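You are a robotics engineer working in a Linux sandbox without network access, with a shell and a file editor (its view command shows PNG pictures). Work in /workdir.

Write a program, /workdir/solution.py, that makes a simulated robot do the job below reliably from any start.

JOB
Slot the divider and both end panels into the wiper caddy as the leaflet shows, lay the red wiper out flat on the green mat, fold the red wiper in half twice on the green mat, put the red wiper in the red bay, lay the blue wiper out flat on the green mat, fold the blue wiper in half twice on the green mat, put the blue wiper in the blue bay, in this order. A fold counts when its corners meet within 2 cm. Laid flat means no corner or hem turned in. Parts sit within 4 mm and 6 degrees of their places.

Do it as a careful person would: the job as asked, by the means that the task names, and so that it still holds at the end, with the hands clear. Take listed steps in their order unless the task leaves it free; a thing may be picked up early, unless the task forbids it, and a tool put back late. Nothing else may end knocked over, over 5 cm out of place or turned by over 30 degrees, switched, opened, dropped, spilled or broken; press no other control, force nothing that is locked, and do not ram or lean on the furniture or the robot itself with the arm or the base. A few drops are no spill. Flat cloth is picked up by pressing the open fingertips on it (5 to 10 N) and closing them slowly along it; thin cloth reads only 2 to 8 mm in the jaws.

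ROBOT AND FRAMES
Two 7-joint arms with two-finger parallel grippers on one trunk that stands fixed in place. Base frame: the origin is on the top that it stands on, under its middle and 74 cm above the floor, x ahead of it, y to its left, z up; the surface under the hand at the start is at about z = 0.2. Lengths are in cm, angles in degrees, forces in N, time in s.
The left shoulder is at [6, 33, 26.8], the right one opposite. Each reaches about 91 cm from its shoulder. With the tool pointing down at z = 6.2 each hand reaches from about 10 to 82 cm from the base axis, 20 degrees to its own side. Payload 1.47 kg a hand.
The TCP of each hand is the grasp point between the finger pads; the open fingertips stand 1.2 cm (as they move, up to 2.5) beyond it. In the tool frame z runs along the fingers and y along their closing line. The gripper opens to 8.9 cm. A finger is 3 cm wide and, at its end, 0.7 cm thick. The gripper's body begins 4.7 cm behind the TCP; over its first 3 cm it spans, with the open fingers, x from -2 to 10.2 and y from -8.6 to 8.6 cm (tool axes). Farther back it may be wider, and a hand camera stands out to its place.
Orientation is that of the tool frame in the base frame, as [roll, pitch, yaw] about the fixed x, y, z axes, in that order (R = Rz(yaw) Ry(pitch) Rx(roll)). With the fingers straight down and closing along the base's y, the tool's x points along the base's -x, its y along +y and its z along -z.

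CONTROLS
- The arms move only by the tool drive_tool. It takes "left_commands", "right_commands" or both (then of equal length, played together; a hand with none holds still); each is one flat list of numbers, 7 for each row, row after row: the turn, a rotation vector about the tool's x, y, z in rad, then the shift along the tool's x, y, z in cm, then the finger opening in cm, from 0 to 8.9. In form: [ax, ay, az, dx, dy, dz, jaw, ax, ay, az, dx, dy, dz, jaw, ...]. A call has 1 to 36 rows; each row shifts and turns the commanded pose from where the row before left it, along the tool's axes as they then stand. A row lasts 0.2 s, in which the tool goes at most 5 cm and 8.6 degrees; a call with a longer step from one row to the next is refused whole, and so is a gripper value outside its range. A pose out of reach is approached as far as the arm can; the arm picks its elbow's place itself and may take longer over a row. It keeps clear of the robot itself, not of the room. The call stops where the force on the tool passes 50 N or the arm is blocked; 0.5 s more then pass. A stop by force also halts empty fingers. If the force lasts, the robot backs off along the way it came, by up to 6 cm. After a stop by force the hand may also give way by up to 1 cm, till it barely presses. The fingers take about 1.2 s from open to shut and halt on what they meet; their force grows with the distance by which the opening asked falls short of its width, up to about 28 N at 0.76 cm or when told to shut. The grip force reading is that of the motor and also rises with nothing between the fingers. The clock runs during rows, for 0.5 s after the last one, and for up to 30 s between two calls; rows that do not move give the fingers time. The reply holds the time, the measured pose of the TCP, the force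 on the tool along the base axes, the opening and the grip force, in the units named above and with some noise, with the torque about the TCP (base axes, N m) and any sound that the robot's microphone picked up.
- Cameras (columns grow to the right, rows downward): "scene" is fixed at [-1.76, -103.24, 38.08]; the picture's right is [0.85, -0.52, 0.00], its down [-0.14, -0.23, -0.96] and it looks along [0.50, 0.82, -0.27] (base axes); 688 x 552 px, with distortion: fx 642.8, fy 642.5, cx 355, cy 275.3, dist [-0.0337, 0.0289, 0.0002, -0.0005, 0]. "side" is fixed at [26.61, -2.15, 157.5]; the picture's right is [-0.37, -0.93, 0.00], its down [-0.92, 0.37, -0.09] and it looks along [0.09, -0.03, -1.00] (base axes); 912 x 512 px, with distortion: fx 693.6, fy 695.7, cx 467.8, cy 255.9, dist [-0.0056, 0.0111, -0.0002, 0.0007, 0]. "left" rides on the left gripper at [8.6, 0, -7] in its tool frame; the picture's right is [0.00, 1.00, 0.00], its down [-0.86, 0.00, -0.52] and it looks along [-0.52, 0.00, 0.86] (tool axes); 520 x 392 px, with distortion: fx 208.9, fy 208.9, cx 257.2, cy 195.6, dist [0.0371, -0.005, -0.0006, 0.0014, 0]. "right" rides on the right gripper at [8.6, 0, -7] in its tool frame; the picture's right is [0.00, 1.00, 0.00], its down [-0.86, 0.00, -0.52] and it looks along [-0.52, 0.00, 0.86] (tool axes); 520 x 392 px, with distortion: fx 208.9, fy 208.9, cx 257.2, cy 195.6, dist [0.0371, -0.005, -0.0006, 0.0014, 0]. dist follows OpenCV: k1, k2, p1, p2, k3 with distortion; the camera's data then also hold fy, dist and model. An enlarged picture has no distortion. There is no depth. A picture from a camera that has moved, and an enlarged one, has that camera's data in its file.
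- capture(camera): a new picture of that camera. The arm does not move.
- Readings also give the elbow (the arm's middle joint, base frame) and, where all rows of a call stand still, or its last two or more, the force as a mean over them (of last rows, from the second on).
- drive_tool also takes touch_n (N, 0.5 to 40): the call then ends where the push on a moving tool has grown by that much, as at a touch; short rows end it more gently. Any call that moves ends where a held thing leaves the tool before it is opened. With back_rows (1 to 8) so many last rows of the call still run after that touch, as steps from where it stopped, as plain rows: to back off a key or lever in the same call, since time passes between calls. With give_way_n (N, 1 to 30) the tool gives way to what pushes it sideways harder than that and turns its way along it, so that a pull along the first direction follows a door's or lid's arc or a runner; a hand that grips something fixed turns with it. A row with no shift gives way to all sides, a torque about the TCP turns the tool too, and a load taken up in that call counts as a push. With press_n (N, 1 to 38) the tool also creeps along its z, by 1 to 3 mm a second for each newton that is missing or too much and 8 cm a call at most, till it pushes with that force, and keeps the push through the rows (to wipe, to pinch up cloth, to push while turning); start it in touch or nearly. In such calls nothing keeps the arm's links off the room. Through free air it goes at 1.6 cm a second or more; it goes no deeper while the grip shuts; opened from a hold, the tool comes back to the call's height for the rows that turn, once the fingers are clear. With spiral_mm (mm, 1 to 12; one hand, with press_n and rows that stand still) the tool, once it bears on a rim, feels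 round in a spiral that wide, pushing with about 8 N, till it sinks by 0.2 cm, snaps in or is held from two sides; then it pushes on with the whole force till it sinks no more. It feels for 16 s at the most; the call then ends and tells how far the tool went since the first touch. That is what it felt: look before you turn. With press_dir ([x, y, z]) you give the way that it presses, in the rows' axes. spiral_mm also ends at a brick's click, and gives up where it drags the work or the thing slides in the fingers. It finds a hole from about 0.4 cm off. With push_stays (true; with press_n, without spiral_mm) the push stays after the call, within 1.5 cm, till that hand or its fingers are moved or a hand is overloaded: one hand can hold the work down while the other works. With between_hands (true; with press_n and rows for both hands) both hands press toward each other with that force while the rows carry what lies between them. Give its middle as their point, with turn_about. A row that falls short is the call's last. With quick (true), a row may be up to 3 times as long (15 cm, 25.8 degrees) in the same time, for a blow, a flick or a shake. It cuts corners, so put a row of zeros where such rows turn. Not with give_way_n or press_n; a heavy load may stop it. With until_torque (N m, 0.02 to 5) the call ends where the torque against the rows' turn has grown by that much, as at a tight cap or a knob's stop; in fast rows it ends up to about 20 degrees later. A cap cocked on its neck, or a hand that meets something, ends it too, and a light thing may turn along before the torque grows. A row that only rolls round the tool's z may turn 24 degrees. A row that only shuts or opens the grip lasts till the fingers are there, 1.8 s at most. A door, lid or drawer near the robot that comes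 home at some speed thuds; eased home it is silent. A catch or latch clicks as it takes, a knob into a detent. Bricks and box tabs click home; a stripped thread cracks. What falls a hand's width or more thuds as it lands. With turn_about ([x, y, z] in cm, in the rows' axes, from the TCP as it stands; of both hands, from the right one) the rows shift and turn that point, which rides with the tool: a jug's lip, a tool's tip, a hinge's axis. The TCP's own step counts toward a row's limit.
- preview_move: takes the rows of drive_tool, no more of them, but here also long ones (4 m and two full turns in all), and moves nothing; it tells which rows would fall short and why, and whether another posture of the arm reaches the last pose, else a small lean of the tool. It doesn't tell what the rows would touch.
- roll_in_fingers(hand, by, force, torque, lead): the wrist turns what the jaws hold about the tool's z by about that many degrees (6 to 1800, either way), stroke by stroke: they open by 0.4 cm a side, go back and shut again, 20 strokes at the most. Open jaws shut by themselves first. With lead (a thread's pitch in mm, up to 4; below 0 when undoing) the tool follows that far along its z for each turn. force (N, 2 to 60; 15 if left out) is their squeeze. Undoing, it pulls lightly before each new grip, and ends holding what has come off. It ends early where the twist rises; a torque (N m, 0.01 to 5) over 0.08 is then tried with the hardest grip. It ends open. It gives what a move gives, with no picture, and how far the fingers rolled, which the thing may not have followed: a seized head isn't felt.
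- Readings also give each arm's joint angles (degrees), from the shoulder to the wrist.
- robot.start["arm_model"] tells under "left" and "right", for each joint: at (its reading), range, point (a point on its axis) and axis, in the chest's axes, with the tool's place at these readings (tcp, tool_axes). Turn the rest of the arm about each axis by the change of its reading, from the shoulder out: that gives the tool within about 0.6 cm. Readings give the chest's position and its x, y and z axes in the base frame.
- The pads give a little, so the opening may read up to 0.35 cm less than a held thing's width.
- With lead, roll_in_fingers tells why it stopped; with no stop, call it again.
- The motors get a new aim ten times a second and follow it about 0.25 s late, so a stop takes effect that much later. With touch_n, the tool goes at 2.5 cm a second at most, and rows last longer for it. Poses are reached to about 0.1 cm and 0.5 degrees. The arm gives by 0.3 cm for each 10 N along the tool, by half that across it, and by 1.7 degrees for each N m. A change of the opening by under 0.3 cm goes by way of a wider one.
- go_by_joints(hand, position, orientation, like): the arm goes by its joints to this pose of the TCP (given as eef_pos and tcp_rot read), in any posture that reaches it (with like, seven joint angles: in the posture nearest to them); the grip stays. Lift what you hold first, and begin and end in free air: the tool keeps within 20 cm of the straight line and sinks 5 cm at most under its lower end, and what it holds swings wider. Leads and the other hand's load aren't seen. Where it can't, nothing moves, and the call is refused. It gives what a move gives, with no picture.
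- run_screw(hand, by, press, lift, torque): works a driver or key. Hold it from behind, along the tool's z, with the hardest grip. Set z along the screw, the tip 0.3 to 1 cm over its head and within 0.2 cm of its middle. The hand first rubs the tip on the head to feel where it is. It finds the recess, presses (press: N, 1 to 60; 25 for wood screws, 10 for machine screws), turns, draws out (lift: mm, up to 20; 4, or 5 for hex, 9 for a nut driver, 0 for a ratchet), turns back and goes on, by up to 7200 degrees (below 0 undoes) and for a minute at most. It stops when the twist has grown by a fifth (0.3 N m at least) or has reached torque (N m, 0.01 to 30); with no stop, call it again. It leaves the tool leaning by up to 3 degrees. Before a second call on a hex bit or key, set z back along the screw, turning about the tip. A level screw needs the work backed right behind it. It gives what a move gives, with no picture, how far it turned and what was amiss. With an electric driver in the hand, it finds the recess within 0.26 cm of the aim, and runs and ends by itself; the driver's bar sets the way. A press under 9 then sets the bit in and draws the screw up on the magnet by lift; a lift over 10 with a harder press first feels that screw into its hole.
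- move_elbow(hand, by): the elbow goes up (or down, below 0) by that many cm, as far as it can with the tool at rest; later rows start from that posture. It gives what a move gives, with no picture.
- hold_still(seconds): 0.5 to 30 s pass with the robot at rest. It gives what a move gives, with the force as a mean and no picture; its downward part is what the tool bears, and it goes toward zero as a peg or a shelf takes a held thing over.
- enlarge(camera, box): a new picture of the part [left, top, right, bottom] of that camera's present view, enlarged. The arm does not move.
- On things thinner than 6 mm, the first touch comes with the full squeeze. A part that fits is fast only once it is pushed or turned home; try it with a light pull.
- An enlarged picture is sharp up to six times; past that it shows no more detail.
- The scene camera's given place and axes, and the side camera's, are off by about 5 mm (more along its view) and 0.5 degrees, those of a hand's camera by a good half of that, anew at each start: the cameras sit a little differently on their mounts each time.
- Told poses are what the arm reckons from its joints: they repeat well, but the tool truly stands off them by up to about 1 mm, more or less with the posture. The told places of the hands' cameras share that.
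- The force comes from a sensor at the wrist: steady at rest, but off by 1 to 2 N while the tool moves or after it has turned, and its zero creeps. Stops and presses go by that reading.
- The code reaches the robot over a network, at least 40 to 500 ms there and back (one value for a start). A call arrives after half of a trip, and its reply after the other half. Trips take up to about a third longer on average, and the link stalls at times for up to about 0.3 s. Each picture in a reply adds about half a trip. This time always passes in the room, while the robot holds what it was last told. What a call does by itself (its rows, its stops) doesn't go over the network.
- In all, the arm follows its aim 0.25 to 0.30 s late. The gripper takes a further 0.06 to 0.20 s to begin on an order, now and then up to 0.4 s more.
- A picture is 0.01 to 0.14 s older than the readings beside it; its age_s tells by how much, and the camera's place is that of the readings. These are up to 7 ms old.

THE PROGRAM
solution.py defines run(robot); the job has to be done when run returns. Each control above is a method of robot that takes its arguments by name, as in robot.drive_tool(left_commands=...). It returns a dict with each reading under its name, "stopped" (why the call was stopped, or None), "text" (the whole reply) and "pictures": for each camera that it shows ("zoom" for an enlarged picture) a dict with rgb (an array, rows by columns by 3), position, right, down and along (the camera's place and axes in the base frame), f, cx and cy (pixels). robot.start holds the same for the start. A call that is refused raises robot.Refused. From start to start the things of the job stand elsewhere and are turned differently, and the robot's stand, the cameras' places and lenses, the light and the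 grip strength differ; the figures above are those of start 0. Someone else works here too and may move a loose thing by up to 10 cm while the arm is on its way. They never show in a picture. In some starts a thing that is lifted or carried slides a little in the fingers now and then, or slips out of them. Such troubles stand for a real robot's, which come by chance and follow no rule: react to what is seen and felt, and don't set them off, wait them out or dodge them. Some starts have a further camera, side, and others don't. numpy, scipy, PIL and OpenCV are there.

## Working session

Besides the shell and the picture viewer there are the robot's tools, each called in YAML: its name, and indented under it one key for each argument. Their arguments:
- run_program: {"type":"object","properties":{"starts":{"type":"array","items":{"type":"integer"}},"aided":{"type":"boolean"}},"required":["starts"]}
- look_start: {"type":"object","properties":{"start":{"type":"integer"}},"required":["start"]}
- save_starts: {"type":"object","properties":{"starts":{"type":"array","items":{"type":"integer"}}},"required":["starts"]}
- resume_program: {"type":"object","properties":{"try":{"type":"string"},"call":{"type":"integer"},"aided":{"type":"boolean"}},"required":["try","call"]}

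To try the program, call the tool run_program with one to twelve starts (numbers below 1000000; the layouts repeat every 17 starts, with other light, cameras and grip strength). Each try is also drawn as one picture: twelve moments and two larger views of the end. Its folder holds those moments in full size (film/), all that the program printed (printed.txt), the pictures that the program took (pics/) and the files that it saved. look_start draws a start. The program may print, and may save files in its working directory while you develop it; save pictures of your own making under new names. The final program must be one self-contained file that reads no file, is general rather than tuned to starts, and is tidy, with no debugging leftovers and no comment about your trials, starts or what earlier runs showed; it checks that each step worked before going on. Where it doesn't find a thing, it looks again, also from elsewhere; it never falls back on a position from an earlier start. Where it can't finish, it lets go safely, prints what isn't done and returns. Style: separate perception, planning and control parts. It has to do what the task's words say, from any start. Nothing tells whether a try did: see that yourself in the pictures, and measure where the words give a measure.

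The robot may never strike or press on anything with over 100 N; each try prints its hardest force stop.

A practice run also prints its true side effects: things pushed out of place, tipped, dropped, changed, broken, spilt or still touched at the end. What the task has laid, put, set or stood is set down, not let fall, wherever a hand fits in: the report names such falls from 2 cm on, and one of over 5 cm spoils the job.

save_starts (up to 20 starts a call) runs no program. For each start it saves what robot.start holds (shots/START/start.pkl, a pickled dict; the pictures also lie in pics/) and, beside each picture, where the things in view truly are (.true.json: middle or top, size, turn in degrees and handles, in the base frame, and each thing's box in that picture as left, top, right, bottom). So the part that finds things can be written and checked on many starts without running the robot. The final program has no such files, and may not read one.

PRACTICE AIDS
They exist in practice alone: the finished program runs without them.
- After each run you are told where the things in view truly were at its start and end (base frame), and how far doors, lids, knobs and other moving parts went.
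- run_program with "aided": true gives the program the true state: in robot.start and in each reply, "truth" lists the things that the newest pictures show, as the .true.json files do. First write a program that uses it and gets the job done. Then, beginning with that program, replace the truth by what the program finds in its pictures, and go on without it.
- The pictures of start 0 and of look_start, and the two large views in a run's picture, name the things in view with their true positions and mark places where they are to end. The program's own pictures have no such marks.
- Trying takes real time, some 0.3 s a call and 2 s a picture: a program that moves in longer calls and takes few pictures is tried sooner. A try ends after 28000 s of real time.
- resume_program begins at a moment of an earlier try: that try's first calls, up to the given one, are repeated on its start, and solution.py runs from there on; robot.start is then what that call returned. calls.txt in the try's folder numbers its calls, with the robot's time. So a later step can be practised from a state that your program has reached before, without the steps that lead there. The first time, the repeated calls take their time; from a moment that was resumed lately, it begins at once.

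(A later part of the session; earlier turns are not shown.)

```bash
cd /workdir; cat src/a_head.py src/e_plan.py
```

```text
"""Assemble the wiper caddy, then flatten, fold and stow the red and the blue wiper.

Parts: geometry, perception (pictures to places), planning (places to poses),
control (poses to motion) and the job that ties them together. Units: cm, degrees, N.
"""
import contextlib
import itertools
from dataclasses import dataclass, field

import cv2
import numpy as np
from scipy import ndimage, optimize
from scipy.spatial.transform import Rotation

# ---------------------------------------------------------------- robot and work pieces

HANDS = ("left", "right")
OTHER = {"left": "right", "right": "left"}
SIDE = {"left": 1, "right": -1}
SHOULDER = {"left": np.array([6.0, 33.0]), "right": np.array([6.0, -33.0])}
OPEN = 8.9
CAMERA_AT = np.array([8.6, 0.0, -7.0])
CAMERA_SLANT = 31.0

MAT_TOP = 0.2
CADDY_HALF = np.array([19.5, 9.3])
CADDY_FLOOR, CADDY_RIM = 0.6, 5.7
SLOT_PITCH = 17.8
BAY_AT = {"red": -8.9, "blue": 8.9}
LABEL_HALF = np.array([5.5, 6.5])
PANEL_HALF, FOOT_HALF = 8.9, np.array([7.5, 1.4])
PANEL_HEIGHT = {"divider": 5.0, "end panel": 8.5}
LEAFLET_SLOPE, LEAFLET_TOP, LEAFLET_SPAN = 0.58, 27.5, (-45.0, 2.5)
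WIPER = 27.5


class Trouble(Exception):
    """A step did not work out; the caller may look again and retry."""


# ---------------------------------------------------------------- geometry

DOWN = Rotation.from_euler("xyz", [180, 0, 180], degrees=True)


def norm(v):
    return np.linalg.norm(v, axis=-1)


def unit(v):
    return v / np.maximum(norm(v), 1e-9)[..., None]


def across(v):
    """The vector a quarter turn to the left of v."""
    return np.stack([-v[..., 1], v[..., 0]], -1)


def heading(v):
    return np.degrees(np.arctan2(v[..., 1], v[..., 0]))


def along(angle):
    a = np.radians(angle)
    return np.stack([np.cos(a), np.sin(a)], -1)


def wrap(angle, period=360.0):
    return (angle + period / 2) % period - period / 2


def lift(xy, z):
    xy = np.asarray(xy, float)
    return np.concatenate([xy, np.broadcast_to(np.asarray(z, float), xy.shape[:-1])[..., None]], -1)


def fit_line(points):
    """A point on and the direction of the line through the points, outliers set aside."""
    dx, dy, x, y = cv2.fitLine(np.float32(points), cv2.DIST_HUBER, 0.05, 1e-3, 1e-3).ravel()
    return np.array([x, y], float), np.array([dx, dy], float)


def crossing(a, b):
    (p, d), (q, e) = a, b
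    return p + d * ((q - p) @ across(e)) / (d @ across(e))


@dataclass
class Frame:
    """A place and a turn on the table."""
    origin: np.ndarray
    angle: float

    @property
    def axes(self):
        return np.array([along(self.angle), along(self.angle + 90)])

    def out(self, local):
        return self.origin + np.asarray(local, float) @ self.axes

    def into(self, points):
        return (np.asarray(points, float) - self.origin) @ self.axes.T


def pose(xy, z, yaw, jaw, tilt=(0.0, 0.0)):
    """[x, y, z, yaw, tilt x, tilt y, jaw]. At yaw 0 the camera is on the hand's -x side and
    the jaws close along y; yaw is not wrapped, so that it tells how the wrist is wound."""
    return np.array([xy[0], xy[1], z, yaw, tilt[0], tilt[1], jaw], float)


def leaning(direction, angle):
    """The tilt that takes the wrist toward a direction."""
    return across(np.asarray(direction, float)) * angle


def attitude(p):
    return (Rotation.from_rotvec([p[4], p[5], 0], degrees=True)
            * Rotation.from_euler("z", p[3], degrees=True) * DOWN)


def pose_from(position, rotation, like):
    """The pose of a measured tool, with the winding and the jaw of a known pose."""
    finger = rotation.apply([0, 0, 1.0])
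    axis = np.cross([0, 0, -1.0], finger)
    tilt = unit(axis) * np.degrees(np.arctan2(norm(axis), -finger[2]))
    x = (Rotation.from_rotvec(tilt, degrees=True).inv() * rotation * DOWN.inv()).apply([1.0, 0, 0])
    return pose(position, position[2], like[3] + wrap(heading(x) - like[3]), like[6], tilt)


def moved(p, xy=(0.0, 0.0), dz=0.0, z=None, jaw=None):
    q = p.copy()
    q[:2] += xy
    q[2] = q[2] + dz if z is None else z
    if jaw is not None:
        q[6] = jaw
    return q


# ---------------------------------------------------------------- planning: reach and room

TRAVEL_HEIGHT = 15.0
TIP_ON_CLOTH = 2.9
LOOK_PITCH = 12.0


def azimuth(hand, xy):
    return float(heading(np.asarray(xy[:2]) - SHOULDER[hand]))


def wound(hand, xy, yaw):
    """The count of a yaw that lies in the middle turn of the wrist at a place."""
    middle = azimuth(hand, xy) + 180 * SIDE[hand]
    return middle + wrap(yaw - middle)


def twist(hand, p):
    return abs(p[3] - azimuth(hand, p) - 180 * SIDE[hand])


def strain(hand, p):
    """By how much a pose is too far (above 0) or too near (below 0) for the arm."""
    finger = attitude(p).apply([0, 0, 1.0])
    wrist = p[:3] - 26.9 * finger - lift(SHOULDER[hand], 26.8)
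    sideways = wrist - (wrist @ finger) * finger
    far = norm(wrist - 7.6 * unit(sideways)) - 62.5
    return max(far, 0.0) + min(norm(wrist[:2]) - 17.0, 0.0)


def eased(hand, p):
    """The pose, leaned toward or away from the shoulder as far as the arm needs."""
    q = p.copy()
    for _ in range(15):
        excess = strain(hand, q)
        if excess == 0:
            break
        q[4:6] += leaning(along(azimuth(hand, p)), -3 * np.sign(excess))
    return q


def hand_points(p):
    """Points on the outside of the hand."""
    tip, body = p[6] / 2 + 0.7, 6.3 + 0.26 * p[6]
    half = [(1.5, tip, 2.4), (-1.5, tip, 2.4), (1.8, tip + 2.6, -1.5), (-1.8, tip + 2.6, -1.5),
            (2, body, -4.7), (-2, body, -4.7), (10.2, 2.5, -4.7), (12, 2.5, -8),
            (4, 6.5, -12), (-4, 6.5, -12), (7, 7, -24), (-7, 7, -24)]
    return p[:3] + attitude(p).apply([(x, y * s, z) for x, y, z in half for s in (-1, 1)])


@dataclass
class Table:
    """What is known of the work place."""
    caddy: Frame = None
    mat: Mat = None
    sighted: dict = field(default_factory=dict)
    trail: np.ndarray = None

    def in_leaflet(self, points, margin=0.3):
        local = self.mat.frame.into(points[..., :2])
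        behind = local[..., 0] - self.mat.depth(local[..., 1]) - LEAFLET_SLOPE * points[..., 2]
        return ((behind > -margin) & (points[..., 2] < LEAFLET_TOP + margin)
                & (local[..., 1] > LEAFLET_SPAN[0]) & (local[..., 1] < LEAFLET_SPAN[1]))

    def in_caddy(self, points, margin=0.6):
        local = np.abs(self.caddy.into(points[..., :2]))
        height = np.where(local[..., 0] > SLOT_PITCH - 2, CADDY_FLOOR + PANEL_HEIGHT["end panel"], CADDY_RIM)
        return (local < CADDY_HALF + margin).all(-1) & (points[..., 2] < height + margin)

    def roomy(self, p, caddy=True):
        """Whether the hand at this pose is clear of the leaflet and the caddy."""
        points = hand_points(p)
        return not ((self.mat and self.in_leaflet(points).any())
                    or (caddy and self.caddy and self.in_caddy(points).any()))

    def beside_caddy(self, xy):
        """Whether loose things of the job may lie at a place."""
        local = self.caddy.into(xy)
        return ((local[..., 1] > CADDY_HALF[1] + 1) & (local[..., 0] > -42) & (local[..., 0] < 32)
                & ~self.in_leaflet(lift(xy, 0.0), margin=0.0))

    def free_span(self):
        """The free stretch of the mat along its y."""
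        wall = self.mat.frame.into(self.caddy.out([[-CADDY_HALF[0], CADDY_HALF[1]], CADDY_HALF]))
        return wall[:, 1].max(), 0.0

    def spot(self, width=WIPER):
        """Where a wiper is to lie open, as nearly between the arms as can be, and half the mat's depth there."""
        low, high = self.free_span()
        y = max(min(self.mat.frame.into([30.0, 0.0])[1], high - width / 2 - 1.5), low + 22.5)
        depth = min(self.mat.depth(y - WIPER / 2), self.mat.depth(y + WIPER / 2))
        return Frame(self.mat.frame.out([depth / 2, y]), self.mat.frame.angle), depth / 2

    def on_mat(self, outline, slack=0.3):
        local = self.mat.frame.into(outline.points)
        return local[:, 0].min() > -slack and local[:, 1].max() < slack


def viewpoint(hand, target, height, yaw):
    """A pose from which the hand's camera looks down on a place, from aside if the arm needs that."""
    back = -along(azimuth(hand, target))
    upright = attitude(pose(target, 0, yaw, OPEN, leaning(along(yaw), LOOK_PITCH)))
    for aside in (0, 4, -4, 8, -8, 12, -12, 16, 20, 25, 30, 35):
        rotation = Rotation.from_rotvec(lift(leaning(back, np.degrees(np.arctan2(aside, height))), 0), degrees=True) * upright
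        position = lift(target + aside * back, height) - rotation.apply(CAMERA_AT)
        p = pose_from(position, rotation, pose(target, 0, wound(hand, position, yaw), OPEN))
        if strain(hand, p) == 0:
            break
    return p


def resting(hand):
    xy = SHOULDER[hand] + [26.0, 21.0 * SIDE[hand]]
    return pose(xy, 32.0, azimuth(hand, xy) + 170 * SIDE[hand], OPEN)


def route(hand, start, goal, height=TRAVEL_HEIGHT):
    """Up, round the arm's own base and down: always four poses."""
    up, over = moved(start, z=max(start[2], height)), moved(goal, z=max(goal[2], height))
    middle = (up + over) / 2
    radius = min(norm(up[:2] - SHOULDER[hand]), norm(over[:2] - SHOULDER[hand]), 30.0)
    if norm(middle[:2] - SHOULDER[hand]) < radius:
        middle[:2] = SHOULDER[hand] + radius * unit(middle[:2] - SHOULDER[hand])
    return [up, middle, over, goal]


# ---------------------------------------------------------------- planning: panels

SLOTS = (("divider", 0.0), ("end panel", SLOT_PITCH), ("end panel", -SLOT_PITCH))
GRIP_DEPTH = {"divider": 0.5, "end panel": 2.0}
PANEL_JAW, CARRY_OVER = 3.0, 9.8
PANEL_HOLDS = ((0, 0.0), (12, 0.0), (-12, 0.0), (24, 1.2), (-20, -0.8), (34, 2.2), (12, 4.5), (24, 5.0), (36, 5.5),
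               (-12, -4.5), (48, 6.5))


def panel_grip(hand, panel, flip, pitch, offset):
    yaw = wound(hand, panel.frame.origin, panel.frame.angle + flip)
    depth = GRIP_DEPTH[panel.kind] * (1.0 if pitch < 30 else 0.6)
    return pose(panel.frame.origin + offset * along(yaw), panel.top - depth, yaw, PANEL_JAW, leaning(along(yaw), pitch))


def seated(table, kind, slot):
    return Panel(kind, Frame(table.caddy.out([slot, 0.0]), table.caddy.angle + 90), CADDY_FLOOR)


def way_into_slot(place, goal, end):
    """Dip one lower corner of the panel into the slot, draw it up to the wall, level the panel and lower it."""
    u = end * along(goal.frame.angle)
    corner, rim, way = lift(goal.frame.origin + PANEL_HALF * u, goal.floor), CADDY_RIM - CADDY_FLOOR, []
    for angle, slide, height in ((6, -0.35, rim + 1.0), (6, -0.35, rim - 0.6), (6, 0.18, rim - 0.6),
                                 (0, 0.25, rim - 0.6), (0, 0.2, -1.0)):
        turn = Rotation.from_rotvec(lift(leaning(u, angle), 0), degrees=True)
        position = corner + turn.apply(place[:3] - corner) + lift(slide * u, height)
        way.append(pose_from(position, turn * attitude(place), moved(place, jaw=0.0)))
    return way


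def insertions(table, panel, slot):
    """Ways to take a panel to its slot, as (hand, flip at the pick, flip at the slot, pitch, offset), easiest first."""
    goal, ways = seated(table, panel.kind, slot), []
    for hand, take, put, (pitch, offset) in itertools.product(HANDS, (0, 180), (0, 180), PANEL_HOLDS):
        ends = panel_grip(hand, panel, take, pitch, offset), panel_grip(hand, goal, put, pitch, offset)
        if all(table.roomy(p, caddy=False) and twist(hand, p) < 160 and abs(strain(hand, p)) < 2 for p in ends):
            cost = (abs(pitch) / 6 + abs(offset) / 2 + abs(ends[0][3] - ends[1][3]) / 90 + 3 * (hand == "left")
                    + sum(2 * abs(strain(hand, p)) + max(0, twist(hand, p) - 110) / 15 for p in ends))
            ways.append((cost, (hand, take, put, pitch, offset)))
    return [way for _, way in sorted(ways, key=lambda way: way[0])]


# ---------------------------------------------------------------- planning: wipers

TIP = 2.5
PINCH_INSET = 1.8
HEM_PINCH, TIP_PINCH, END_PINCH = (4.0, 3.0), (4.6, 3.5), (4.0, 2.8)
BACK_STEP = 2.0
STRIP, STRIP_LEAN, SKEW = 1.2, 18.0, 0.0
SPINE_PINCH = (5.2, 4.0)
BAY_WAY = ((-13.0, 23.0), (-12.0, 16.0), (-4.0, 12.0), (2.0, 9.0), (4.6, 6.5), (4.0, 4.9))


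def fingertips_at(hand, xy, z, yaw, jaw, tilt=(0.0, 0.0)):
    """A pose, leaned as far as the arm needs, with the fingertips where an upright hand would have them."""
    p = eased(hand, pose(xy, z, yaw, jaw, tilt))
    p[:3] -= TIP * (attitude(p).apply([0, 0, 1.0]) + [0, 0, 1])
    p[2] += np.sin(np.radians(norm(p[4:6])))
    return p


@dataclass
class Pinch:
    """Where the jaws shut on a wiper, which way its edge lies from there, and how far off that is."""
    place: np.ndarray
    outward: np.ndarray
    width: float
    depth: float
    splay: float = 0.0

    @property
    def held(self):
        """How much cloth lies between the inner finger and the edge."""
        return self.depth + self.width / 2


def hem_pinch(point, u, inward, size, inset=PINCH_INSET, splay=0.0):
    return Pinch(point + inset * u + size[1] * inward, -inward, *size, splay)


def tip_pinch(tip):
    return Pinch(tip.point + TIP_PINCH[1] * tip.inward, -tip.inward, *TIP_PINCH)


def pair_pinches(first, second, is_hem):
    """Pinches at two tips: across the hem between them at a square corner, else across the tip."""
    u = unit(second.point - first.point)
    return [hem_pinch(tip.point, way, across(u), HEM_PINCH) if is_hem and tip.angle > 68 and arm @ way > 0.92
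            else tip_pinch(tip) for tip, arm, way in ((first, first.forward, u), (second, second.backward, -u))]


@dataclass
class Hold:
    """Both hands on one edge of a wiper. Its frame has y along that edge."""
    frame: Frame
    pinches: dict
    yaws: dict
    spread: float = 0.0

    def offset(self, hand):
        y = self.frame.into(self.pinches[hand].place)[1]
        return y + np.sign(y) * self.spread

    def pose(self, hand, frame, x, z, jaw=0.0, lean=0.0, roll=0.0):
        y = self.offset(hand)
        tilt = (leaning(along(frame.angle + 90), np.sign(y) * self.pinches[hand].splay)
                + leaning(along(frame.angle), lean * np.clip((z - 6) / 18, 0, 1) - roll))
        return fingertips_at(hand, frame.out([x, y]), z, self.yaws[hand] + frame.angle - self.frame.angle, jaw, tilt)

    def paths(self, frame, way, lean=0.0):
        """The hands' paths that take the held edge through (x, z) in a frame."""
        return {hand: [self.pose(hand, frame, x, z, lean=lean) for x, z in way] for hand in HANDS}

    def grips(self):
        return {hand: self.pose(hand, self.frame, self.frame.into(pinch.place)[0], TIP_ON_CLOTH, pinch.width)
                for hand, pinch in self.pinches.items()}

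    def lifting(self, frame, x, lean=0.0):
        """From the pinch to hanging free over a place."""
        between = Frame((self.frame.origin + frame.origin) / 2, (self.frame.angle + frame.angle) / 2)
        return {hand: [self.pose(hand, *stage, lean=lean) for stage in
                       ((self.frame, 0.0, 7.0), (between, 0.0, 18.0), (frame, 0.0, 30.0), (frame, x, 30.0))]
                for hand in HANDS}

    def outward(self, frame):
        return {hand: along(heading(pinch.outward) + frame.angle - self.frame.angle) for hand, pinch in self.pinches.items()}

    def gap(self):
        return abs(self.offset("left") - self.offset("right"))


def holds(frame, pinches):
    """The holds with these pinches, those with the cameras outboard first."""
    options = []
    for hand, pinch in pinches.items():
        outboard = frame.angle - 90 * np.sign(frame.into(pinch.place)[1])
        yaws = [wound(hand, frame.origin, heading(pinch.outward) + flip) for flip in (90, -90)]
        options.append(sorted(yaws, key=lambda yaw: max(100, abs(wrap(yaw - outboard))) + twist(hand, pose(frame.origin, 0, yaw, 0)) / 9))
    return [Hold(frame, pinches, dict(zip(pinches, yaws))) for yaws in itertools.product(*options)]


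def abreast(pinches):
    """The holds with the hands side by side."""
    right, left = sorted(pinches, key=lambda pinch: pinch.place[1])
    frame = Frame((left.place + right.place) / 2, float(heading(left.place - right.place)) - 90)
    return holds(frame, {"left": left, "right": right})


def laying_way(room, direction, held, drag, reach):
    """(x, z) of an edge that is lowered and drawn along, and how far it is still to slide once it is down.

    The last step goes back a little, so that the cloth beyond the fingers comes to lie outward, not under.
    """
    if direction > 0:
        land, end = -WIPER / 2 - drag, reach - held
    else:
        land = -min(WIPER / 2 + 1.0, room - 1.2)
        end = land + WIPER + drag - held
    slide = BACK_STEP + 1.8
    end -= slide
    way = [(land, 30.0), (land, 26.5), (land + 4, 24.0), (end + BACK_STEP - 2.5, 9.0), (end + BACK_STEP, 6.0), (end, 3.2)]
    return [(direction * x, z) for x, z in way], slide


def kite_way(table, hand, grip, outward, direction):
    """One hand's path that hangs a wiper from a corner and lays it out along the mat."""
    spot, _ = table.spot()
    low, _ = table.free_span()
    wall = low - table.mat.frame.into(spot.origin)[1]
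    tail, head = (wall + 3.0, wall + 39.0) if direction > 0 else (wall + 46.5, wall + 9.5)
    turn = wrap(spot.angle + 90 * direction - heading(outward))
    yaw = wound(hand, spot.origin, grip[3] + turn)
    raised = grip[:2] + [min(0.0, 0.6 * (spot.origin[0] - grip[0])), 0.0]
    way = [(grip[:2], 8.0, grip[3]), (raised, 30.0, grip[3]), ([spot.origin[0], raised[1]], 44.0, (grip[3] + yaw) / 2),
           (spot.out([0, tail - direction]), 44.0, yaw), (spot.out([0, tail]), 37.0, yaw),
           (spot.out([0, tail + 8 * direction]), 31.0, yaw), (spot.out([0, head - 2 * direction]), 8.0, yaw),
           (spot.out([0, head]), 6.0, yaw), (spot.out([0, head - direction]), 3.2, yaw)]
    return [eased(hand, pose(xy, z, a, 0.0)) for xy, z, a in way]


FOLD_OUT = ((0.0, 26.5), (4.0, 24.5), (14.5, 21.2), (24.7, 12.3), (16.7, 12.0))
FOLD_BACK = ((5.0, 11.0), (2.0, 8.0), (-0.8, 5.2), (0.0, 3.4))


def edge_frame(first, second):
    """The frame of the edge between two corners that follow each other, with x into the cloth."""
    return Frame((first.point + second.point) / 2, float(heading(second.point - first.point)) + 90)


def hem_holds(first, second):
    frame, u = edge_frame(first, second), unit(second.point - first.point)
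    frame.angle = wrap(frame.angle)
    return holds(frame, {"left": hem_pinch(first.point, u, across(u), HEM_PINCH),
                         "right": hem_pinch(second.point, -u, across(u), HEM_PINCH)})[:3]


def end_holds(first, second):
    """Holds on a short end of a wiper folded once. The near hand leans outward, so that its fingers
    bear on the strip of the lower layer that shows there and pinch up both layers."""
    frame = edge_frame(first, second)
    frame.angle = wrap(frame.angle)
    near, far = sorted((first.point, second.point), key=lambda point: point[0])
    u, inward = unit(far - near), along(frame.angle)
    found = []
    for splay, order in itertools.product((5.0, 12.0), (HANDS, HANDS[::-1])):
        pinches = (hem_pinch(near, u, inward, END_PINCH, STRIP_INSET, STRIP_LEAN),
                   hem_pinch(far, -u, inward, END_PINCH, splay=splay))
        found += holds(frame, dict(zip(order, pinches)))[:1]
    return found


STRIP_INSET = 1.7


def stowing_ways(table, colour, spine, outward):
    """One hand's grip on the middle of a folded wiper's spine and its way into the bay, easiest first."""
    width, depth = SPINE_PINCH
    place, options = spine - (depth - width / 2) * outward, []
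    for hand, flip, side in itertools.product(HANDS, (90, -90), (90, -90)):
        yaw = wound(hand, place, heading(outward) + flip)
        bay = Frame(table.caddy.out([BAY_AT[colour], 0.0]), table.caddy.angle + side)
        turned = wound(hand, bay.origin, bay.angle + flip)
        grip = fingertips_at(hand, place, TIP_ON_CLOTH, yaw, width, leaning(outward, 2.5))
        shut = spine - depth * outward
        way = [fingertips_at(hand, shut + s * outward, z, yaw, 0.0) for s, z in ((0.5, 6.0), (1.0, 23.0))]
        way += [fingertips_at(hand, bay.out([s, 0.0]), z, turned, 0.0) for s, z in BAY_WAY]
        if table.roomy(grip) and all(twist(hand, p) < 165 and table.roomy(p, caddy=False) for p in [grip, *way]):
            cost = abs(turned - yaw) + 10 * norm(way[-1][4:6]) + 10 * norm(grip[4:6]) + twist(hand, way[-1]) / 4
            options.append((cost + norm(bay.origin - SHOULDER[hand]), hand, grip, way, along(bay.angle)))
    return [option[1:] for option in sorted(options, key=lambda option: option[0])]
```

```bash
cd /workdir; cat src/f_rig.py src/z_dev.py exp/f2.py
```

```text
# ---------------------------------------------------------------- control: arms and cameras

ZOOM_BOX = [90, 0, 430, 256]


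def rows_of(poses):
    rows = []
    for a, b in zip(poses, poses[1:]):
        back = attitude(a).inv()
        rows += [*(back * attitude(b)).as_rotvec(), *back.apply(b[:3] - a[:3]), np.clip(b[6], 0, OPEN)]
    return [float(value) for value in rows]


class Rig:
    """Moves the arms through poses, and takes pictures."""

    def __init__(self, robot):
        self.robot, self.reply, self.at = robot, robot.start, {}
        self.errors = {hand: np.zeros(6) for hand in HANDS}
        self.eyes = [hand for hand in ("right", "left") if is_usable(robot.start["pictures"][hand])]
        for hand in HANDS:
            winding = SIDE[hand] * (180 + self.reply[hand + "_joint angles"][6])
            self.at[hand] = pose((0, 0), 0, azimuth(hand, self.reply[hand + "_eef_pos"]) + winding,
                                 min(OPEN, self.opening(hand)))
            self.at[hand] = self.measured(hand)

    def measured(self, hand):
        rotation = Rotation.from_euler("xyz", self.reply[hand + "_tcp_rot"], degrees=True)
        return pose_from(self.reply[hand + "_eef_pos"], rotation, self.at[hand])

    def opening(self, hand):
        return self.reply[hand + "_opening"]

    def holds(self, hand):
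        return self.at[hand][6] == 0 and self.opening(hand) > 0.08

    def steps(self, paths, speed, turn, rows):
        """The paths, cut into steps that the hands take together."""
        poses = {hand: [self.at[hand]] for hand in paths}
        for goals in zip(*(np.atleast_2d(path) for path in paths.values())):
            gaps = [goal - poses[hand][-1] for hand, goal in zip(paths, goals)]
            count = max(max(norm(gap[:3]) / speed, (abs(gap[3]) + norm(gap[4:6])) / turn) for gap in gaps)
            count = max(rows, int(np.ceil(count - 1e-6)))
            for hand, gap, goal in zip(paths, gaps, goals):
                poses[hand] += [goal - gap * k / count for k in reversed(range(count))]
        return poses

    def can(self, paths):
        """Whether the arms reach all of the paths without meeting each other."""
        poses = self.steps(paths, speed=40.0, turn=70.0, rows=1)
        try:
            reply = self.robot.preview_move(**{hand + "_commands": rows_of(poses[hand][:37]) for hand in paths})
        except self.robot.Refused:
            return False
        return "fall short" not in reply["text"]

    def move(self, paths, speed=4.5, turn=8.0, rows=1, **options):
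        """Follow the paths; tells whether a wanted touch ended the move."""
        poses = self.steps(paths, speed, turn, rows)
        for first in range(0, len(next(iter(poses.values()))) - 1, 36):
            part = {hand: poses[hand][first:first + 37] for hand in paths}
            try:
                self.reply = self.robot.drive_tool(**{hand + "_commands": rows_of(part[hand]) for hand in part}, **options)
            except self.robot.Refused as refusal:
                raise Trouble(f"a move was refused: {refusal}") from refusal
            stopped, missed = self.reply["stopped"], False
            for hand in part:
                self.at[hand] = part[hand][-1].copy()
                there = self.measured(hand)
                off = norm(there[:3] - self.at[hand][:3]) > 1.2 or norm(there[3:6] - self.at[hand][3:6]) > 6
                missed |= off and "press_n" not in options
                if stopped or off or "press_n" in options:
                    self.at[hand] = there
            if stopped and "touch_n" in options and "left the tool" not in stopped:
                return True
            if stopped or missed:
                raise Trouble(stopped or "a pose was out of reach")
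        return False

    def shift(self, hands, xy=(0.0, 0.0), dz=0.0, z=None, jaw=None, **options):
        return self.move({hand: moved(self.at[hand], xy, dz, z, jaw) for hand in hands}, **options)

    def routes(self, goals, height=TRAVEL_HEIGHT):
        return {hand: route(hand, self.at[hand], goal, height) for hand, goal in goals.items()}

    def travel(self, goals, height=TRAVEL_HEIGHT):
        paths = self.routes(goals, height)
        useful = [k for k in range(4) if k == 3 or any(
            norm(path[k][:6] - (path[k - 1] if k else self.at[hand])[:6]) > 0.05 for hand, path in paths.items())]
        self.move({hand: [path[k] for k in useful] for hand, path in paths.items()})

    def make_room(self, hand, places):
        """Take the other hand out of the way if it is near any of the places."""
        other = OTHER[hand]
        nearest = max(SIDE[other] * place[1] for place in [self.at[hand], *places])
        if SIDE[other] * self.at[other][1] - nearest < 30 and norm(self.at[other][:2] - resting(other)[:2]) > 3:
            rest = resting(other)
            rest[3] = np.clip(self.at[other][3], rest[3] - 90, rest[3] + 90)
            self.travel({other: rest})

    def view(self, hand, box=ZOOM_BOX):
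        if box is None:
            return View(self.robot.capture(camera=hand)["pictures"][hand], hand, self.errors[hand])
        return View(self.robot.enlarge(camera=hand, box=list(box))["pictures"]["zoom"], hand, self.errors[hand])

    def look(self, table, target, height, yaws=(0, 90, 180, 270), hands=HANDS, box=ZOOM_BOX):
        """A picture of a place from above, by the camera that gets there most easily."""
        options = []
        for hand, yaw in itertools.product([h for h in self.eyes if h in hands] or self.eyes, yaws):
            p = viewpoint(hand, np.asarray(target, float), height, yaw)
            if table.roomy(p) and twist(hand, p) < 165:
                cost = (norm(p[:3] - self.at[hand][:3]) / 20 + abs(p[3] - self.at[hand][3]) / 40
                        + abs(norm(p[4:6]) - LOOK_PITCH) / 2 + max(0, twist(hand, p) - 130) / 10)
                options.append((cost, hand, p))
        for _, hand, p in sorted(options, key=lambda option: option[0]):
            self.make_room(hand, [p])
            if self.can(self.routes({hand: p})):
                self.travel({hand: p})
                self.shift([hand])
                return self.view(hand, box)
        raise Trouble("no camera gets a view of the place")

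    # ------------------------------------------------------------ control: panels in the fingers

    def take_panel(self, hand, grip):
        self.travel({hand: moved(grip, dz=7.0)})
        if self.move({hand: grip}, speed=1.0, touch_n=8.0):
            raise Trouble("the fingers met something at a panel")
        self.shift([hand], jaw=0.0)
        self.shift([hand], rows=2)
        if not self.holds(hand):
            raise Trouble("the fingers missed a panel")

    def release_panel(self, hand):
        self.shift([hand], jaw=2.5, rows=5)
        self.shift([hand], dz=9.0)

    def carry_panel(self, hand, goal, height):
        self.move({hand: route(hand, self.at[hand], goal, height)}, speed=2.5, turn=6.0)

    def slot_panel(self, hand, way):
        """Take the held panel along its way into a slot; tells whether it got all the way down."""
        self.carry_panel(hand, way[0], way[-1][2] + 1.0 + CARRY_OVER)
        if self.move({hand: way[1]}, speed=0.3, touch_n=4.0):
            return False
        self.move({hand: way[2]}, rows=4, touch_n=8.0)
        self.move({hand: way[3]}, turn=1.0)
        self.move({hand: way[4]}, speed=0.4, touch_n=6.0)
        return self.at[hand][2] < way[4][2] + 1.6

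    def stand_panel(self, hand, place):
        """Stand the held panel on the table again."""
        self.carry_panel(hand, moved(place, dz=3.0, jaw=0.0), place[2] + CARRY_OVER)
        self.move({hand: moved(place, dz=-1.0, jaw=0.0)}, speed=0.4, touch_n=8.0)
        self.release_panel(hand)

    # ------------------------------------------------------------ control: cloth in the fingers

    def touch_down(self, grips, force=7.0):
        """Set the open fingertips on the cloth and press."""
        self.travel({hand: moved(p, dz=6.0) for hand, p in grips.items()})
        self.move({hand: [moved(p, dz=1.5), p] for hand, p in grips.items()}, speed=2.5, rows=2)
        self.shift(grips, rows=3, press_n=force)

    def pinch(self, grips):
        self.touch_down(grips)
        self.shift(grips, dz=-0.01, jaw=0.0, press_n=7.0)
        self.check_pinch(grips)

    def sweep_up(self, hand, grip, outward):
        """Pinch with the inner finger at rest, so that the outer one pushes all layers of an edge up against it."""
        self.touch_down({hand: grip})
        shut = moved(self.at[hand], -outward * grip[6] / 2, jaw=0.0)
        shut[4:6] += leaning(outward, 2.5)
        self.move({hand: shut}, rows=10, press_n=7.0)
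        self.shift([hand], rows=2)
        self.check_pinch([hand])

    def check_pinch(self, hands):
        self.shift(hands, dz=1.0, rows=3)
        if not all(self.holds(hand) for hand in hands):
            raise Trouble("the pinch missed the cloth")

    def tauten(self, most, force=2.0):
        """Draw the hands apart till the cloth between them pulls; gives how far each one went."""
        gap = self.at["left"][:2] - self.at["right"][:2]
        self.move({hand: moved(self.at[hand], SIDE[hand] * most * unit(gap)) for hand in HANDS}, speed=0.3, touch_n=force)
        return (norm(self.at["left"][:2] - self.at["right"][:2]) - norm(gap)) / 2 - 0.1

    def smooth_out(self, outward, width, slide=None):
        """Open on the mat, the inner finger at rest, so that the outer one irons the pinch flat."""
        self.shift(outward, rows=3, press_n=4.0)
        self.move({hand: moved(self.at[hand], way * width / 2, jaw=width) for hand, way in outward.items()},
                  rows=10, press_n=4.0)
        if slide is not None:
            self.shift(outward, slide, speed=0.5, press_n=4.0)
        self.shift(outward, dz=6.0)

    def stroke(self, starts, ways):
        """Slide the uppermost layer of cloth with the fingertips."""
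        self.touch_down(starts, force=4.0)
        self.move({hand: moved(self.at[hand], ways[hand]) for hand in starts}, speed=0.6, press_n=4.0)
        self.shift(starts, dz=6.0)


# ---- development harness
import builtins, pickle, time, traceback
np.set_printoptions(precision=2, suppress=True, linewidth=200)
_log = open('log.txt', 'w'); DATA = []; STATE = {}
def log(*a): builtins.print('%6.1f' % STATE['job'].rig.reply['t'] if 'job' in STATE else '', *a, file=_log, flush=True)
def r1(v): return np.round(np.asarray(v, float), 1).tolist()
def r2(v): return np.round(np.asarray(v, float), 2).tolist()
def true(name):
    T = STATE.get('truth') or []
    return [t for t in (T['things'] if isinstance(T, dict) else T) if t['name'] == name]
def tc(colour):
    t = true(colour + ' wiper')
    return np.array(t[0]['own_corners']) if t else None
def tcs(colour):
    t = true(colour + ' wiper')
    if not t: return 'unseen'
    C = np.array(t[0]['own_corners']); D = norm(C[:, None] - C)
    return f"TRUE {r1(C)} open {t[0]['lies_open']} top {t[0]['top_z']} sides {r1([D[i, (i + 1) % 4] for i in range(4)])} max {D.max():.1f}"
class Spy:
    def __init__(s, robot): s.r = robot; s.start = robot.start; s.Refused = robot.Refused; s.n = 0
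    def __getattr__(s, k):
        def f(**kw):
            r = getattr(s.r, k)(**kw)
            if k in ('capture', 'enlarge'):
                STATE['truth'] = r.get('truth'); p = next(iter(r['pictures'].values())); s.n += 1
                rig = STATE['job'].rig
                DATA.append(dict(n=s.n, hand=kw['camera'], tag=STATE.get('tag'), t=rig.reply['t'], at={h: rig.at[h].copy() for h in HANDS}, err=rig.errors.get(kw['camera']), truth=r.get('truth'),
                                 pic={**p, 'rgb': cv2.imencode('.jpg', p['rgb'][..., ::-1], [1, 95, cv2.IMWRITE_JPEG_SAMPLING_FACTOR, cv2.IMWRITE_JPEG_SAMPLING_FACTOR_444])[1]}))
            elif k == 'preview_move':
                if 'fall short' in r['text']: log('      preview:', r['text'][:120].replace('\n', ' '))
            else:
                x = [l for l in r['text'].split('\n') if not l.startswith(('t:', 'left_', 'right_', 'chest', 'left joints', 'right joints', 'truth', 'head pan')) and 'changed by as much' not in l]
                if x: log('      !', ' | '.join(x)[:220])
            return r
        return f
def traced(cls, name, after=None):
    f = getattr(cls, name)
    def g(self, *a, **k):
        old = STATE.get('tag'); STATE['tag'] = name if cls is Job else old
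        if cls is Job and not after: log('>', name, *[x for x in a if isinstance(x, (str, int, float))])
        try: r = f(self, *a, **k)
        except Trouble as e: log('  TROUBLE in', name, e); raise
        finally: STATE['tag'] = old
        if after: log(' ', name, after(self, a, r))
        return r
    setattr(cls, name, g)
def _see(self, a, o):
    s = read_sheet(o); C = tc(a[0]); d = lambda c: r1(norm(C[:, :2] - c.point).min()) if C is not None else '?'
    DATA[-1]['outline'] = o.points; DATA[-1]['colour'] = a[0]
    return (f"#{DATA[-1]['n']} {DATA[-1]['hand'][0]} cover {s.cover:.3f} dent {s.dent:.1f} size {r1(s.size)} short {r1(norm(s.shortfall).max())} open {s.open} flat {s.flat} mat {self.table.on_mat(o)} whole {o.whole}\n         {tcs(a[0])}")
def _ins(self, a, p):
    T = true('caddy ' + p.kind)
    if not T: return f'{p.score:.2f}'
    k = min(T, key=lambda t: norm(np.array(t['centre'][:2]) - p.frame.origin))
    return f"#{DATA[-1]['n']} {a[0]} {p.score:.2f} err {r2(Frame(np.array(k['centre'][:2]), k['yaw']).into(p.frame.origin))} {wrap(p.frame.angle - k['yaw'], 180):.1f} yaw {a[2]:.0f}"
traced(Job, 'survey', lambda s, a, r: f"{r2(s.table.caddy.origin)} {s.table.caddy.angle:.2f} {({h: r2(e) for h, e in s.rig.errors.items()})}")
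traced(Job, 'look_over_mat', lambda s, a, r: f"{r1(s.table.mat.frame.origin)} {s.table.mat.frame.angle:.1f} room {s.table.spot()[1]:.1f} spot {r1(s.table.spot()[0].origin)} {[(p.kind, r2(p.score), r1(p.frame.origin)) for p in s.loose]}")
traced(Job, 'see_wiper', _see); traced(Job, 'inspect', _ins)
traced(Job, 'plan_insertion', lambda s, a, r: f"{r[0]} {r[1]} pick {r1(r[2][:4])} place {r1(r[3][-1][:4])}")
_mp = measure_panel
def measure_panel(view, panel):
    r = STATE['mp'] = _mp(view, panel); return r
def _seated(s, a, r):
    g = seated(s.table, *a); m = STATE['mp']; T = true('caddy ' + a[0]); C = true('wiper caddy')
    k = min(T, key=lambda t: norm(np.array(t['centre'][:2]) - g.frame.origin)) if T else None
    return f"#{DATA[-1]['n']} {r} score {m.score:.2f} off {r2(m.frame.origin - g.frame.origin)} {m.frame.angle - g.frame.angle:.1f} caddy {r2(s.table.caddy.origin)} {s.table.caddy.angle:.1f} TRUE {C and (C[0]['centre'], C[0]['yaw'])} {k and (k['centre'], k['yaw'], k['tilt'])}"
traced(Job, 'is_seated', _seated)
traced(Rig, 'slot_panel', lambda s, a, r: f"{r} {r2(s.at[a[0]][2] - a[1][-1][2] - 1)}")
traced(Job, 'landed_end', lambda s, a, r: f"#{DATA[-1]['n']} {r1(r.origin)} {r.angle:.1f} {tcs(a[0])}")
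def _dist(c):
    C = tc(STATE['colour']); return r1(norm(C[:, :2] - c.point).min()) if C is not None else '?'
traced(Job, 'plan_spread', lambda s, a, r: f"{r1(a[0].point)} {r1(a[1].point)} off {_dist(a[0])} {_dist(a[1])} ang {a[0].angle:.0f} {a[1].angle:.0f} " + (f"lean {r[2]} land {r[1][0][0]:.1f} end {r[1][-1][0]:.1f} w {[p.width for p in r[0].pinches.values()]} yaws {r1(list(r[0].yaws.values()))}" if r else 'NONE'))
for _n in ('insert', 'draw_out', 'spread', 'slide_sheet', 'flatten', 'fold_once', 'fold_again', 'stow', 'let_go'): traced(Job, _n)
traced(Rig, 'check_pinch', lambda s, a, r: {h: s.opening(h) for h in a[0]})
traced(Rig, 'tauten', lambda s, a, r: f"{r:.1f} gap {norm(s.at['left'][:2] - s.at['right'][:2]):.1f}")
_wk = Job.workable
def _workable(s, grips, paths):
    r = _wk(s, grips, paths)
    if not r and STATE.get('verbose', 1): log('      unworkable', [(h[0], k, 'L' * int(not s.table.roomy(p, caddy=False)) + 'R' * int(not s.table.roomy(p)) + 'T' * int(twist(h, p) >= 174), r1(p[:4])) for h in HANDS for k, p in enumerate([grips[h], *paths[h]]) if not s.table.roomy(p) or twist(h, p) >= 174][:2])
    return r
Job.workable = _workable
def peek(label, at=None, half=14):
    job = STATE['job']; rig = job.rig; v = View(rig.robot.start['pictures']['scene']); old = STATE.get('tag'); STATE['tag'] = label
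    at = np.mean([rig.at[h][:3] for h in HANDS], 0) - [0, 0, 3] if at is None else np.array(at, float)
    u, w = v.project(at); r = half * v.focal[0] / norm(at - v.eye); u = np.clip(u, r, 687 - r); w = np.clip(w, .8 * r, 551 - .8 * r)
    rig.robot.enlarge(camera='scene', box=[int(u - r), int(w - .8 * r), int(u + r), int(w + .8 * r)]); STATE['tag'] = old
    log('   peek', label, f"#{DATA[-1]['n']}", tcs(STATE['colour']))
def handpeek(label, h):
    old = STATE.get('tag'); STATE['tag'] = label; STATE['job'].rig.view(h, [150, 140, 370, 306]); STATE['tag'] = old
    log('   peek', label, f"#{DATA[-1]['n']}", tcs(STATE['colour']))
STARTS = {1257.18: 0, 1232.08: 1, 1211.96: 2, 1226.53: 3, 1345.01: 4, 1314.85: 5, 1108.65: 6, 1046.91: 7, 1377.31: 8, 929.67: 9, 1156.95: 10, 1314.57: 11, 1606.28: 12, 1325.99: 13, 1399.92: 14, 1312.35: 15, 1419.73: 16, 1679.01: 17, 1322.64: 18, 1720.66: 19, 1134.21: 20, 1384.76: 21, 1345.09: 22, 1609.22: 23, 1734.38: 24, 1341.41: 25, 1318.41: 26, 1402.23: 27, 1306.52: 28, 1126.08: 29, 1153.59: 30, 1371.22: 31, 1175.08: 32, 1373.84: 33}
def start_number(job):
    P = job.rig.robot.start['pictures']; return STARTS.get(round(P['scene']['f'] + P['scene']['position'][0] * 7 + P['left']['f'] * 3, 2), 0)
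T0 = time.time()
def run(robot):
    job = STATE['job'] = Job(Spy(robot)); t0 = time.time()
    try: experiment(job)
    except Exception: log(traceback.format_exc())
    log('end; real', round(time.time() - t0))
    pickle.dump(DATA, open('data.pkl', 'wb'))
def staged(rig, hold, near, steps):
    """steps: (near (outer, inner, roll), far (outer, inner, roll), rows, force)"""
    def poses(n, f, down):
        out = {}
        for h in HANDS:
            a, b, roll = n if h == near else f
            out[h] = hold.pose(h, hold.frame, (a + b) / 2, TIP_ON_CLOTH, b - a, roll=roll)
            if down: out[h][2] = rig.at[h][2]
        return out
    rig.touch_down(poses(*steps[0][:2], False), steps[0][3])
    for n, f, rows, force in steps[1:]:
        if n[0] == n[1]: handpeek('before_shut', near)
        rig.move(poses(n, f, True), rows=rows, press_n=force)
    rig.shift(HANDS, rows=2); handpeek('shut', near); rig.check_pinch(HANDS)
def take_end(self, hold):
    rig = self.rig
    if STATE['fold'] == 1: return rig.pinch(hold.grips())
    near = min(HANDS, key=lambda h: hold.pinches[h].place[0]); F = (.8, 4.8, 0); S = (4.8, 4.8, 0); v = STATE['v']
    steps = {'V1': [((-.7, 4.8, -4), F, 0, 5), ((.9, 6.4, -4), F, 5, 5), ((.9, 6.4, 1.5), F, 4, 7), ((3.0, 5.6, 1.5), (2.8, 4.8, 0), 9, 7), ((4.8, 4.8, 2), S, 10, 7)],
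             'V2': [((.6, 4.8, 0), F, 0, 7), ((2.8, 4.8, 0), (2.8, 4.8, 0), 9, 7), ((4.8, 4.8, 0), S, 9, 7)],
             'V3': [((-.6, 4.8, 5), F, 0, 7), ((2.4, 4.8, 6), (2.8, 4.8, 0), 12, 7), ((4.8, 4.8, 6), S, 10, 7)],
             'V4': [((.8, 4.8, 2.5), F, 0, 7), ((2.8, 4.8, 3), (2.8, 4.8, 0), 9, 7), ((4.8, 4.8, 3), S, 9, 7)]}[v]
    staged(rig, hold, near, steps)
Job.take_end = take_end
_hang = Job.hang
def hang(self, hold, *a):
    _hang(self, hold, *a)
    if STATE.get('fold') == 2 or STATE['tag'] == 'spread': peek('hang', np.mean([self.rig.at[h][:3] for h in HANDS], 0) - [0, 0, 13], 20)
Job.hang = hang
_mv = Rig.move
def _move(s, paths, *a, **k):
    r = _mv(s, paths, *a, **k)
    if STATE.get('tag') == 'stow' and k.get('speed') in (2.0, 1.2):
        h = next(iter(paths)); handpeek('stow_h', h)
        if k.get('speed') == 2.0 and 'turn' not in k: peek('stow_s', s.at[h][:3] - [0, 0, 8], 11)
    return r
Rig.move = _move
def experiment(job):
    global HEM_PINCH, BACK_STEP, STRIP, STRIP_LEAN, SKEW, BAY_WAY, STRIP_INSET
    n = [0, 1, 2, 3, 4, 5, 6, 7, 9, 12, 14, 16].index(start_number(job))
    job.survey(); job.assemble(); job.look_over_mat()
    for k, colour in enumerate(('red', 'blue')):
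        if time.time() - T0 > 1700: return
        STATE['colour'] = colour; STATE['fold'] = 0
        HEM_PINCH = [(4.0, 3.0), (4.4, 2.8), (3.4, 3.2)][(n + k) % 3]; BACK_STEP = [2.0, 1.0][(n // 3) % 2]
        v = STATE['v'] = ['V1', 'V2', 'V3', 'V4'][(n + 2 * k) % 4]
        STRIP, STRIP_LEAN, SKEW, STRIP_INSET = (1.2, 19.0, 0.0, 1.7) if v == 'V2' else (0.0, 14.0, -1.3 * (v == 'V4'), 2.3)
        if (n // 4 + k) % 2: BAY_WAY = ((-7.0, 23.0), (-7.0, 16.0), (-5.0, 13.0), (2.0, 8.0), (4.6, 6.0), (4.0, 4.9))
        else: BAY_WAY = ((-13.0, 23.0), (-12.0, 16.0), (-4.0, 12.0), (2.0, 9.0), (4.6, 6.5), (4.0, 4.9))
        log('VARIANT', colour, HEM_PINCH, BACK_STEP, v, BAY_WAY[0])
        try: sheet = job.flatten(colour, 8)
        except Trouble:
            sheet = read_sheet(job.see_wiper(colour))
            if not sheet.open: return
        STATE['fold'] = 1; job.fold_once(colour, sheet); o = job.see_wiper(colour); peek('fold1', lift(o.middle, 0))
        STATE['fold'] = 2; end = job.fold_again(colour, o); o = job.see_wiper(colour); peek('fold2', lift(o.middle, 0), 10)
        job.stow(colour, o, along(end.angle))
        STATE['tag'] = 'bay'; job.rig.look(job.table, job.table.caddy.out([BAY_AT[colour], 0]), 28); log('FINAL', colour, tcs(colour))
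```

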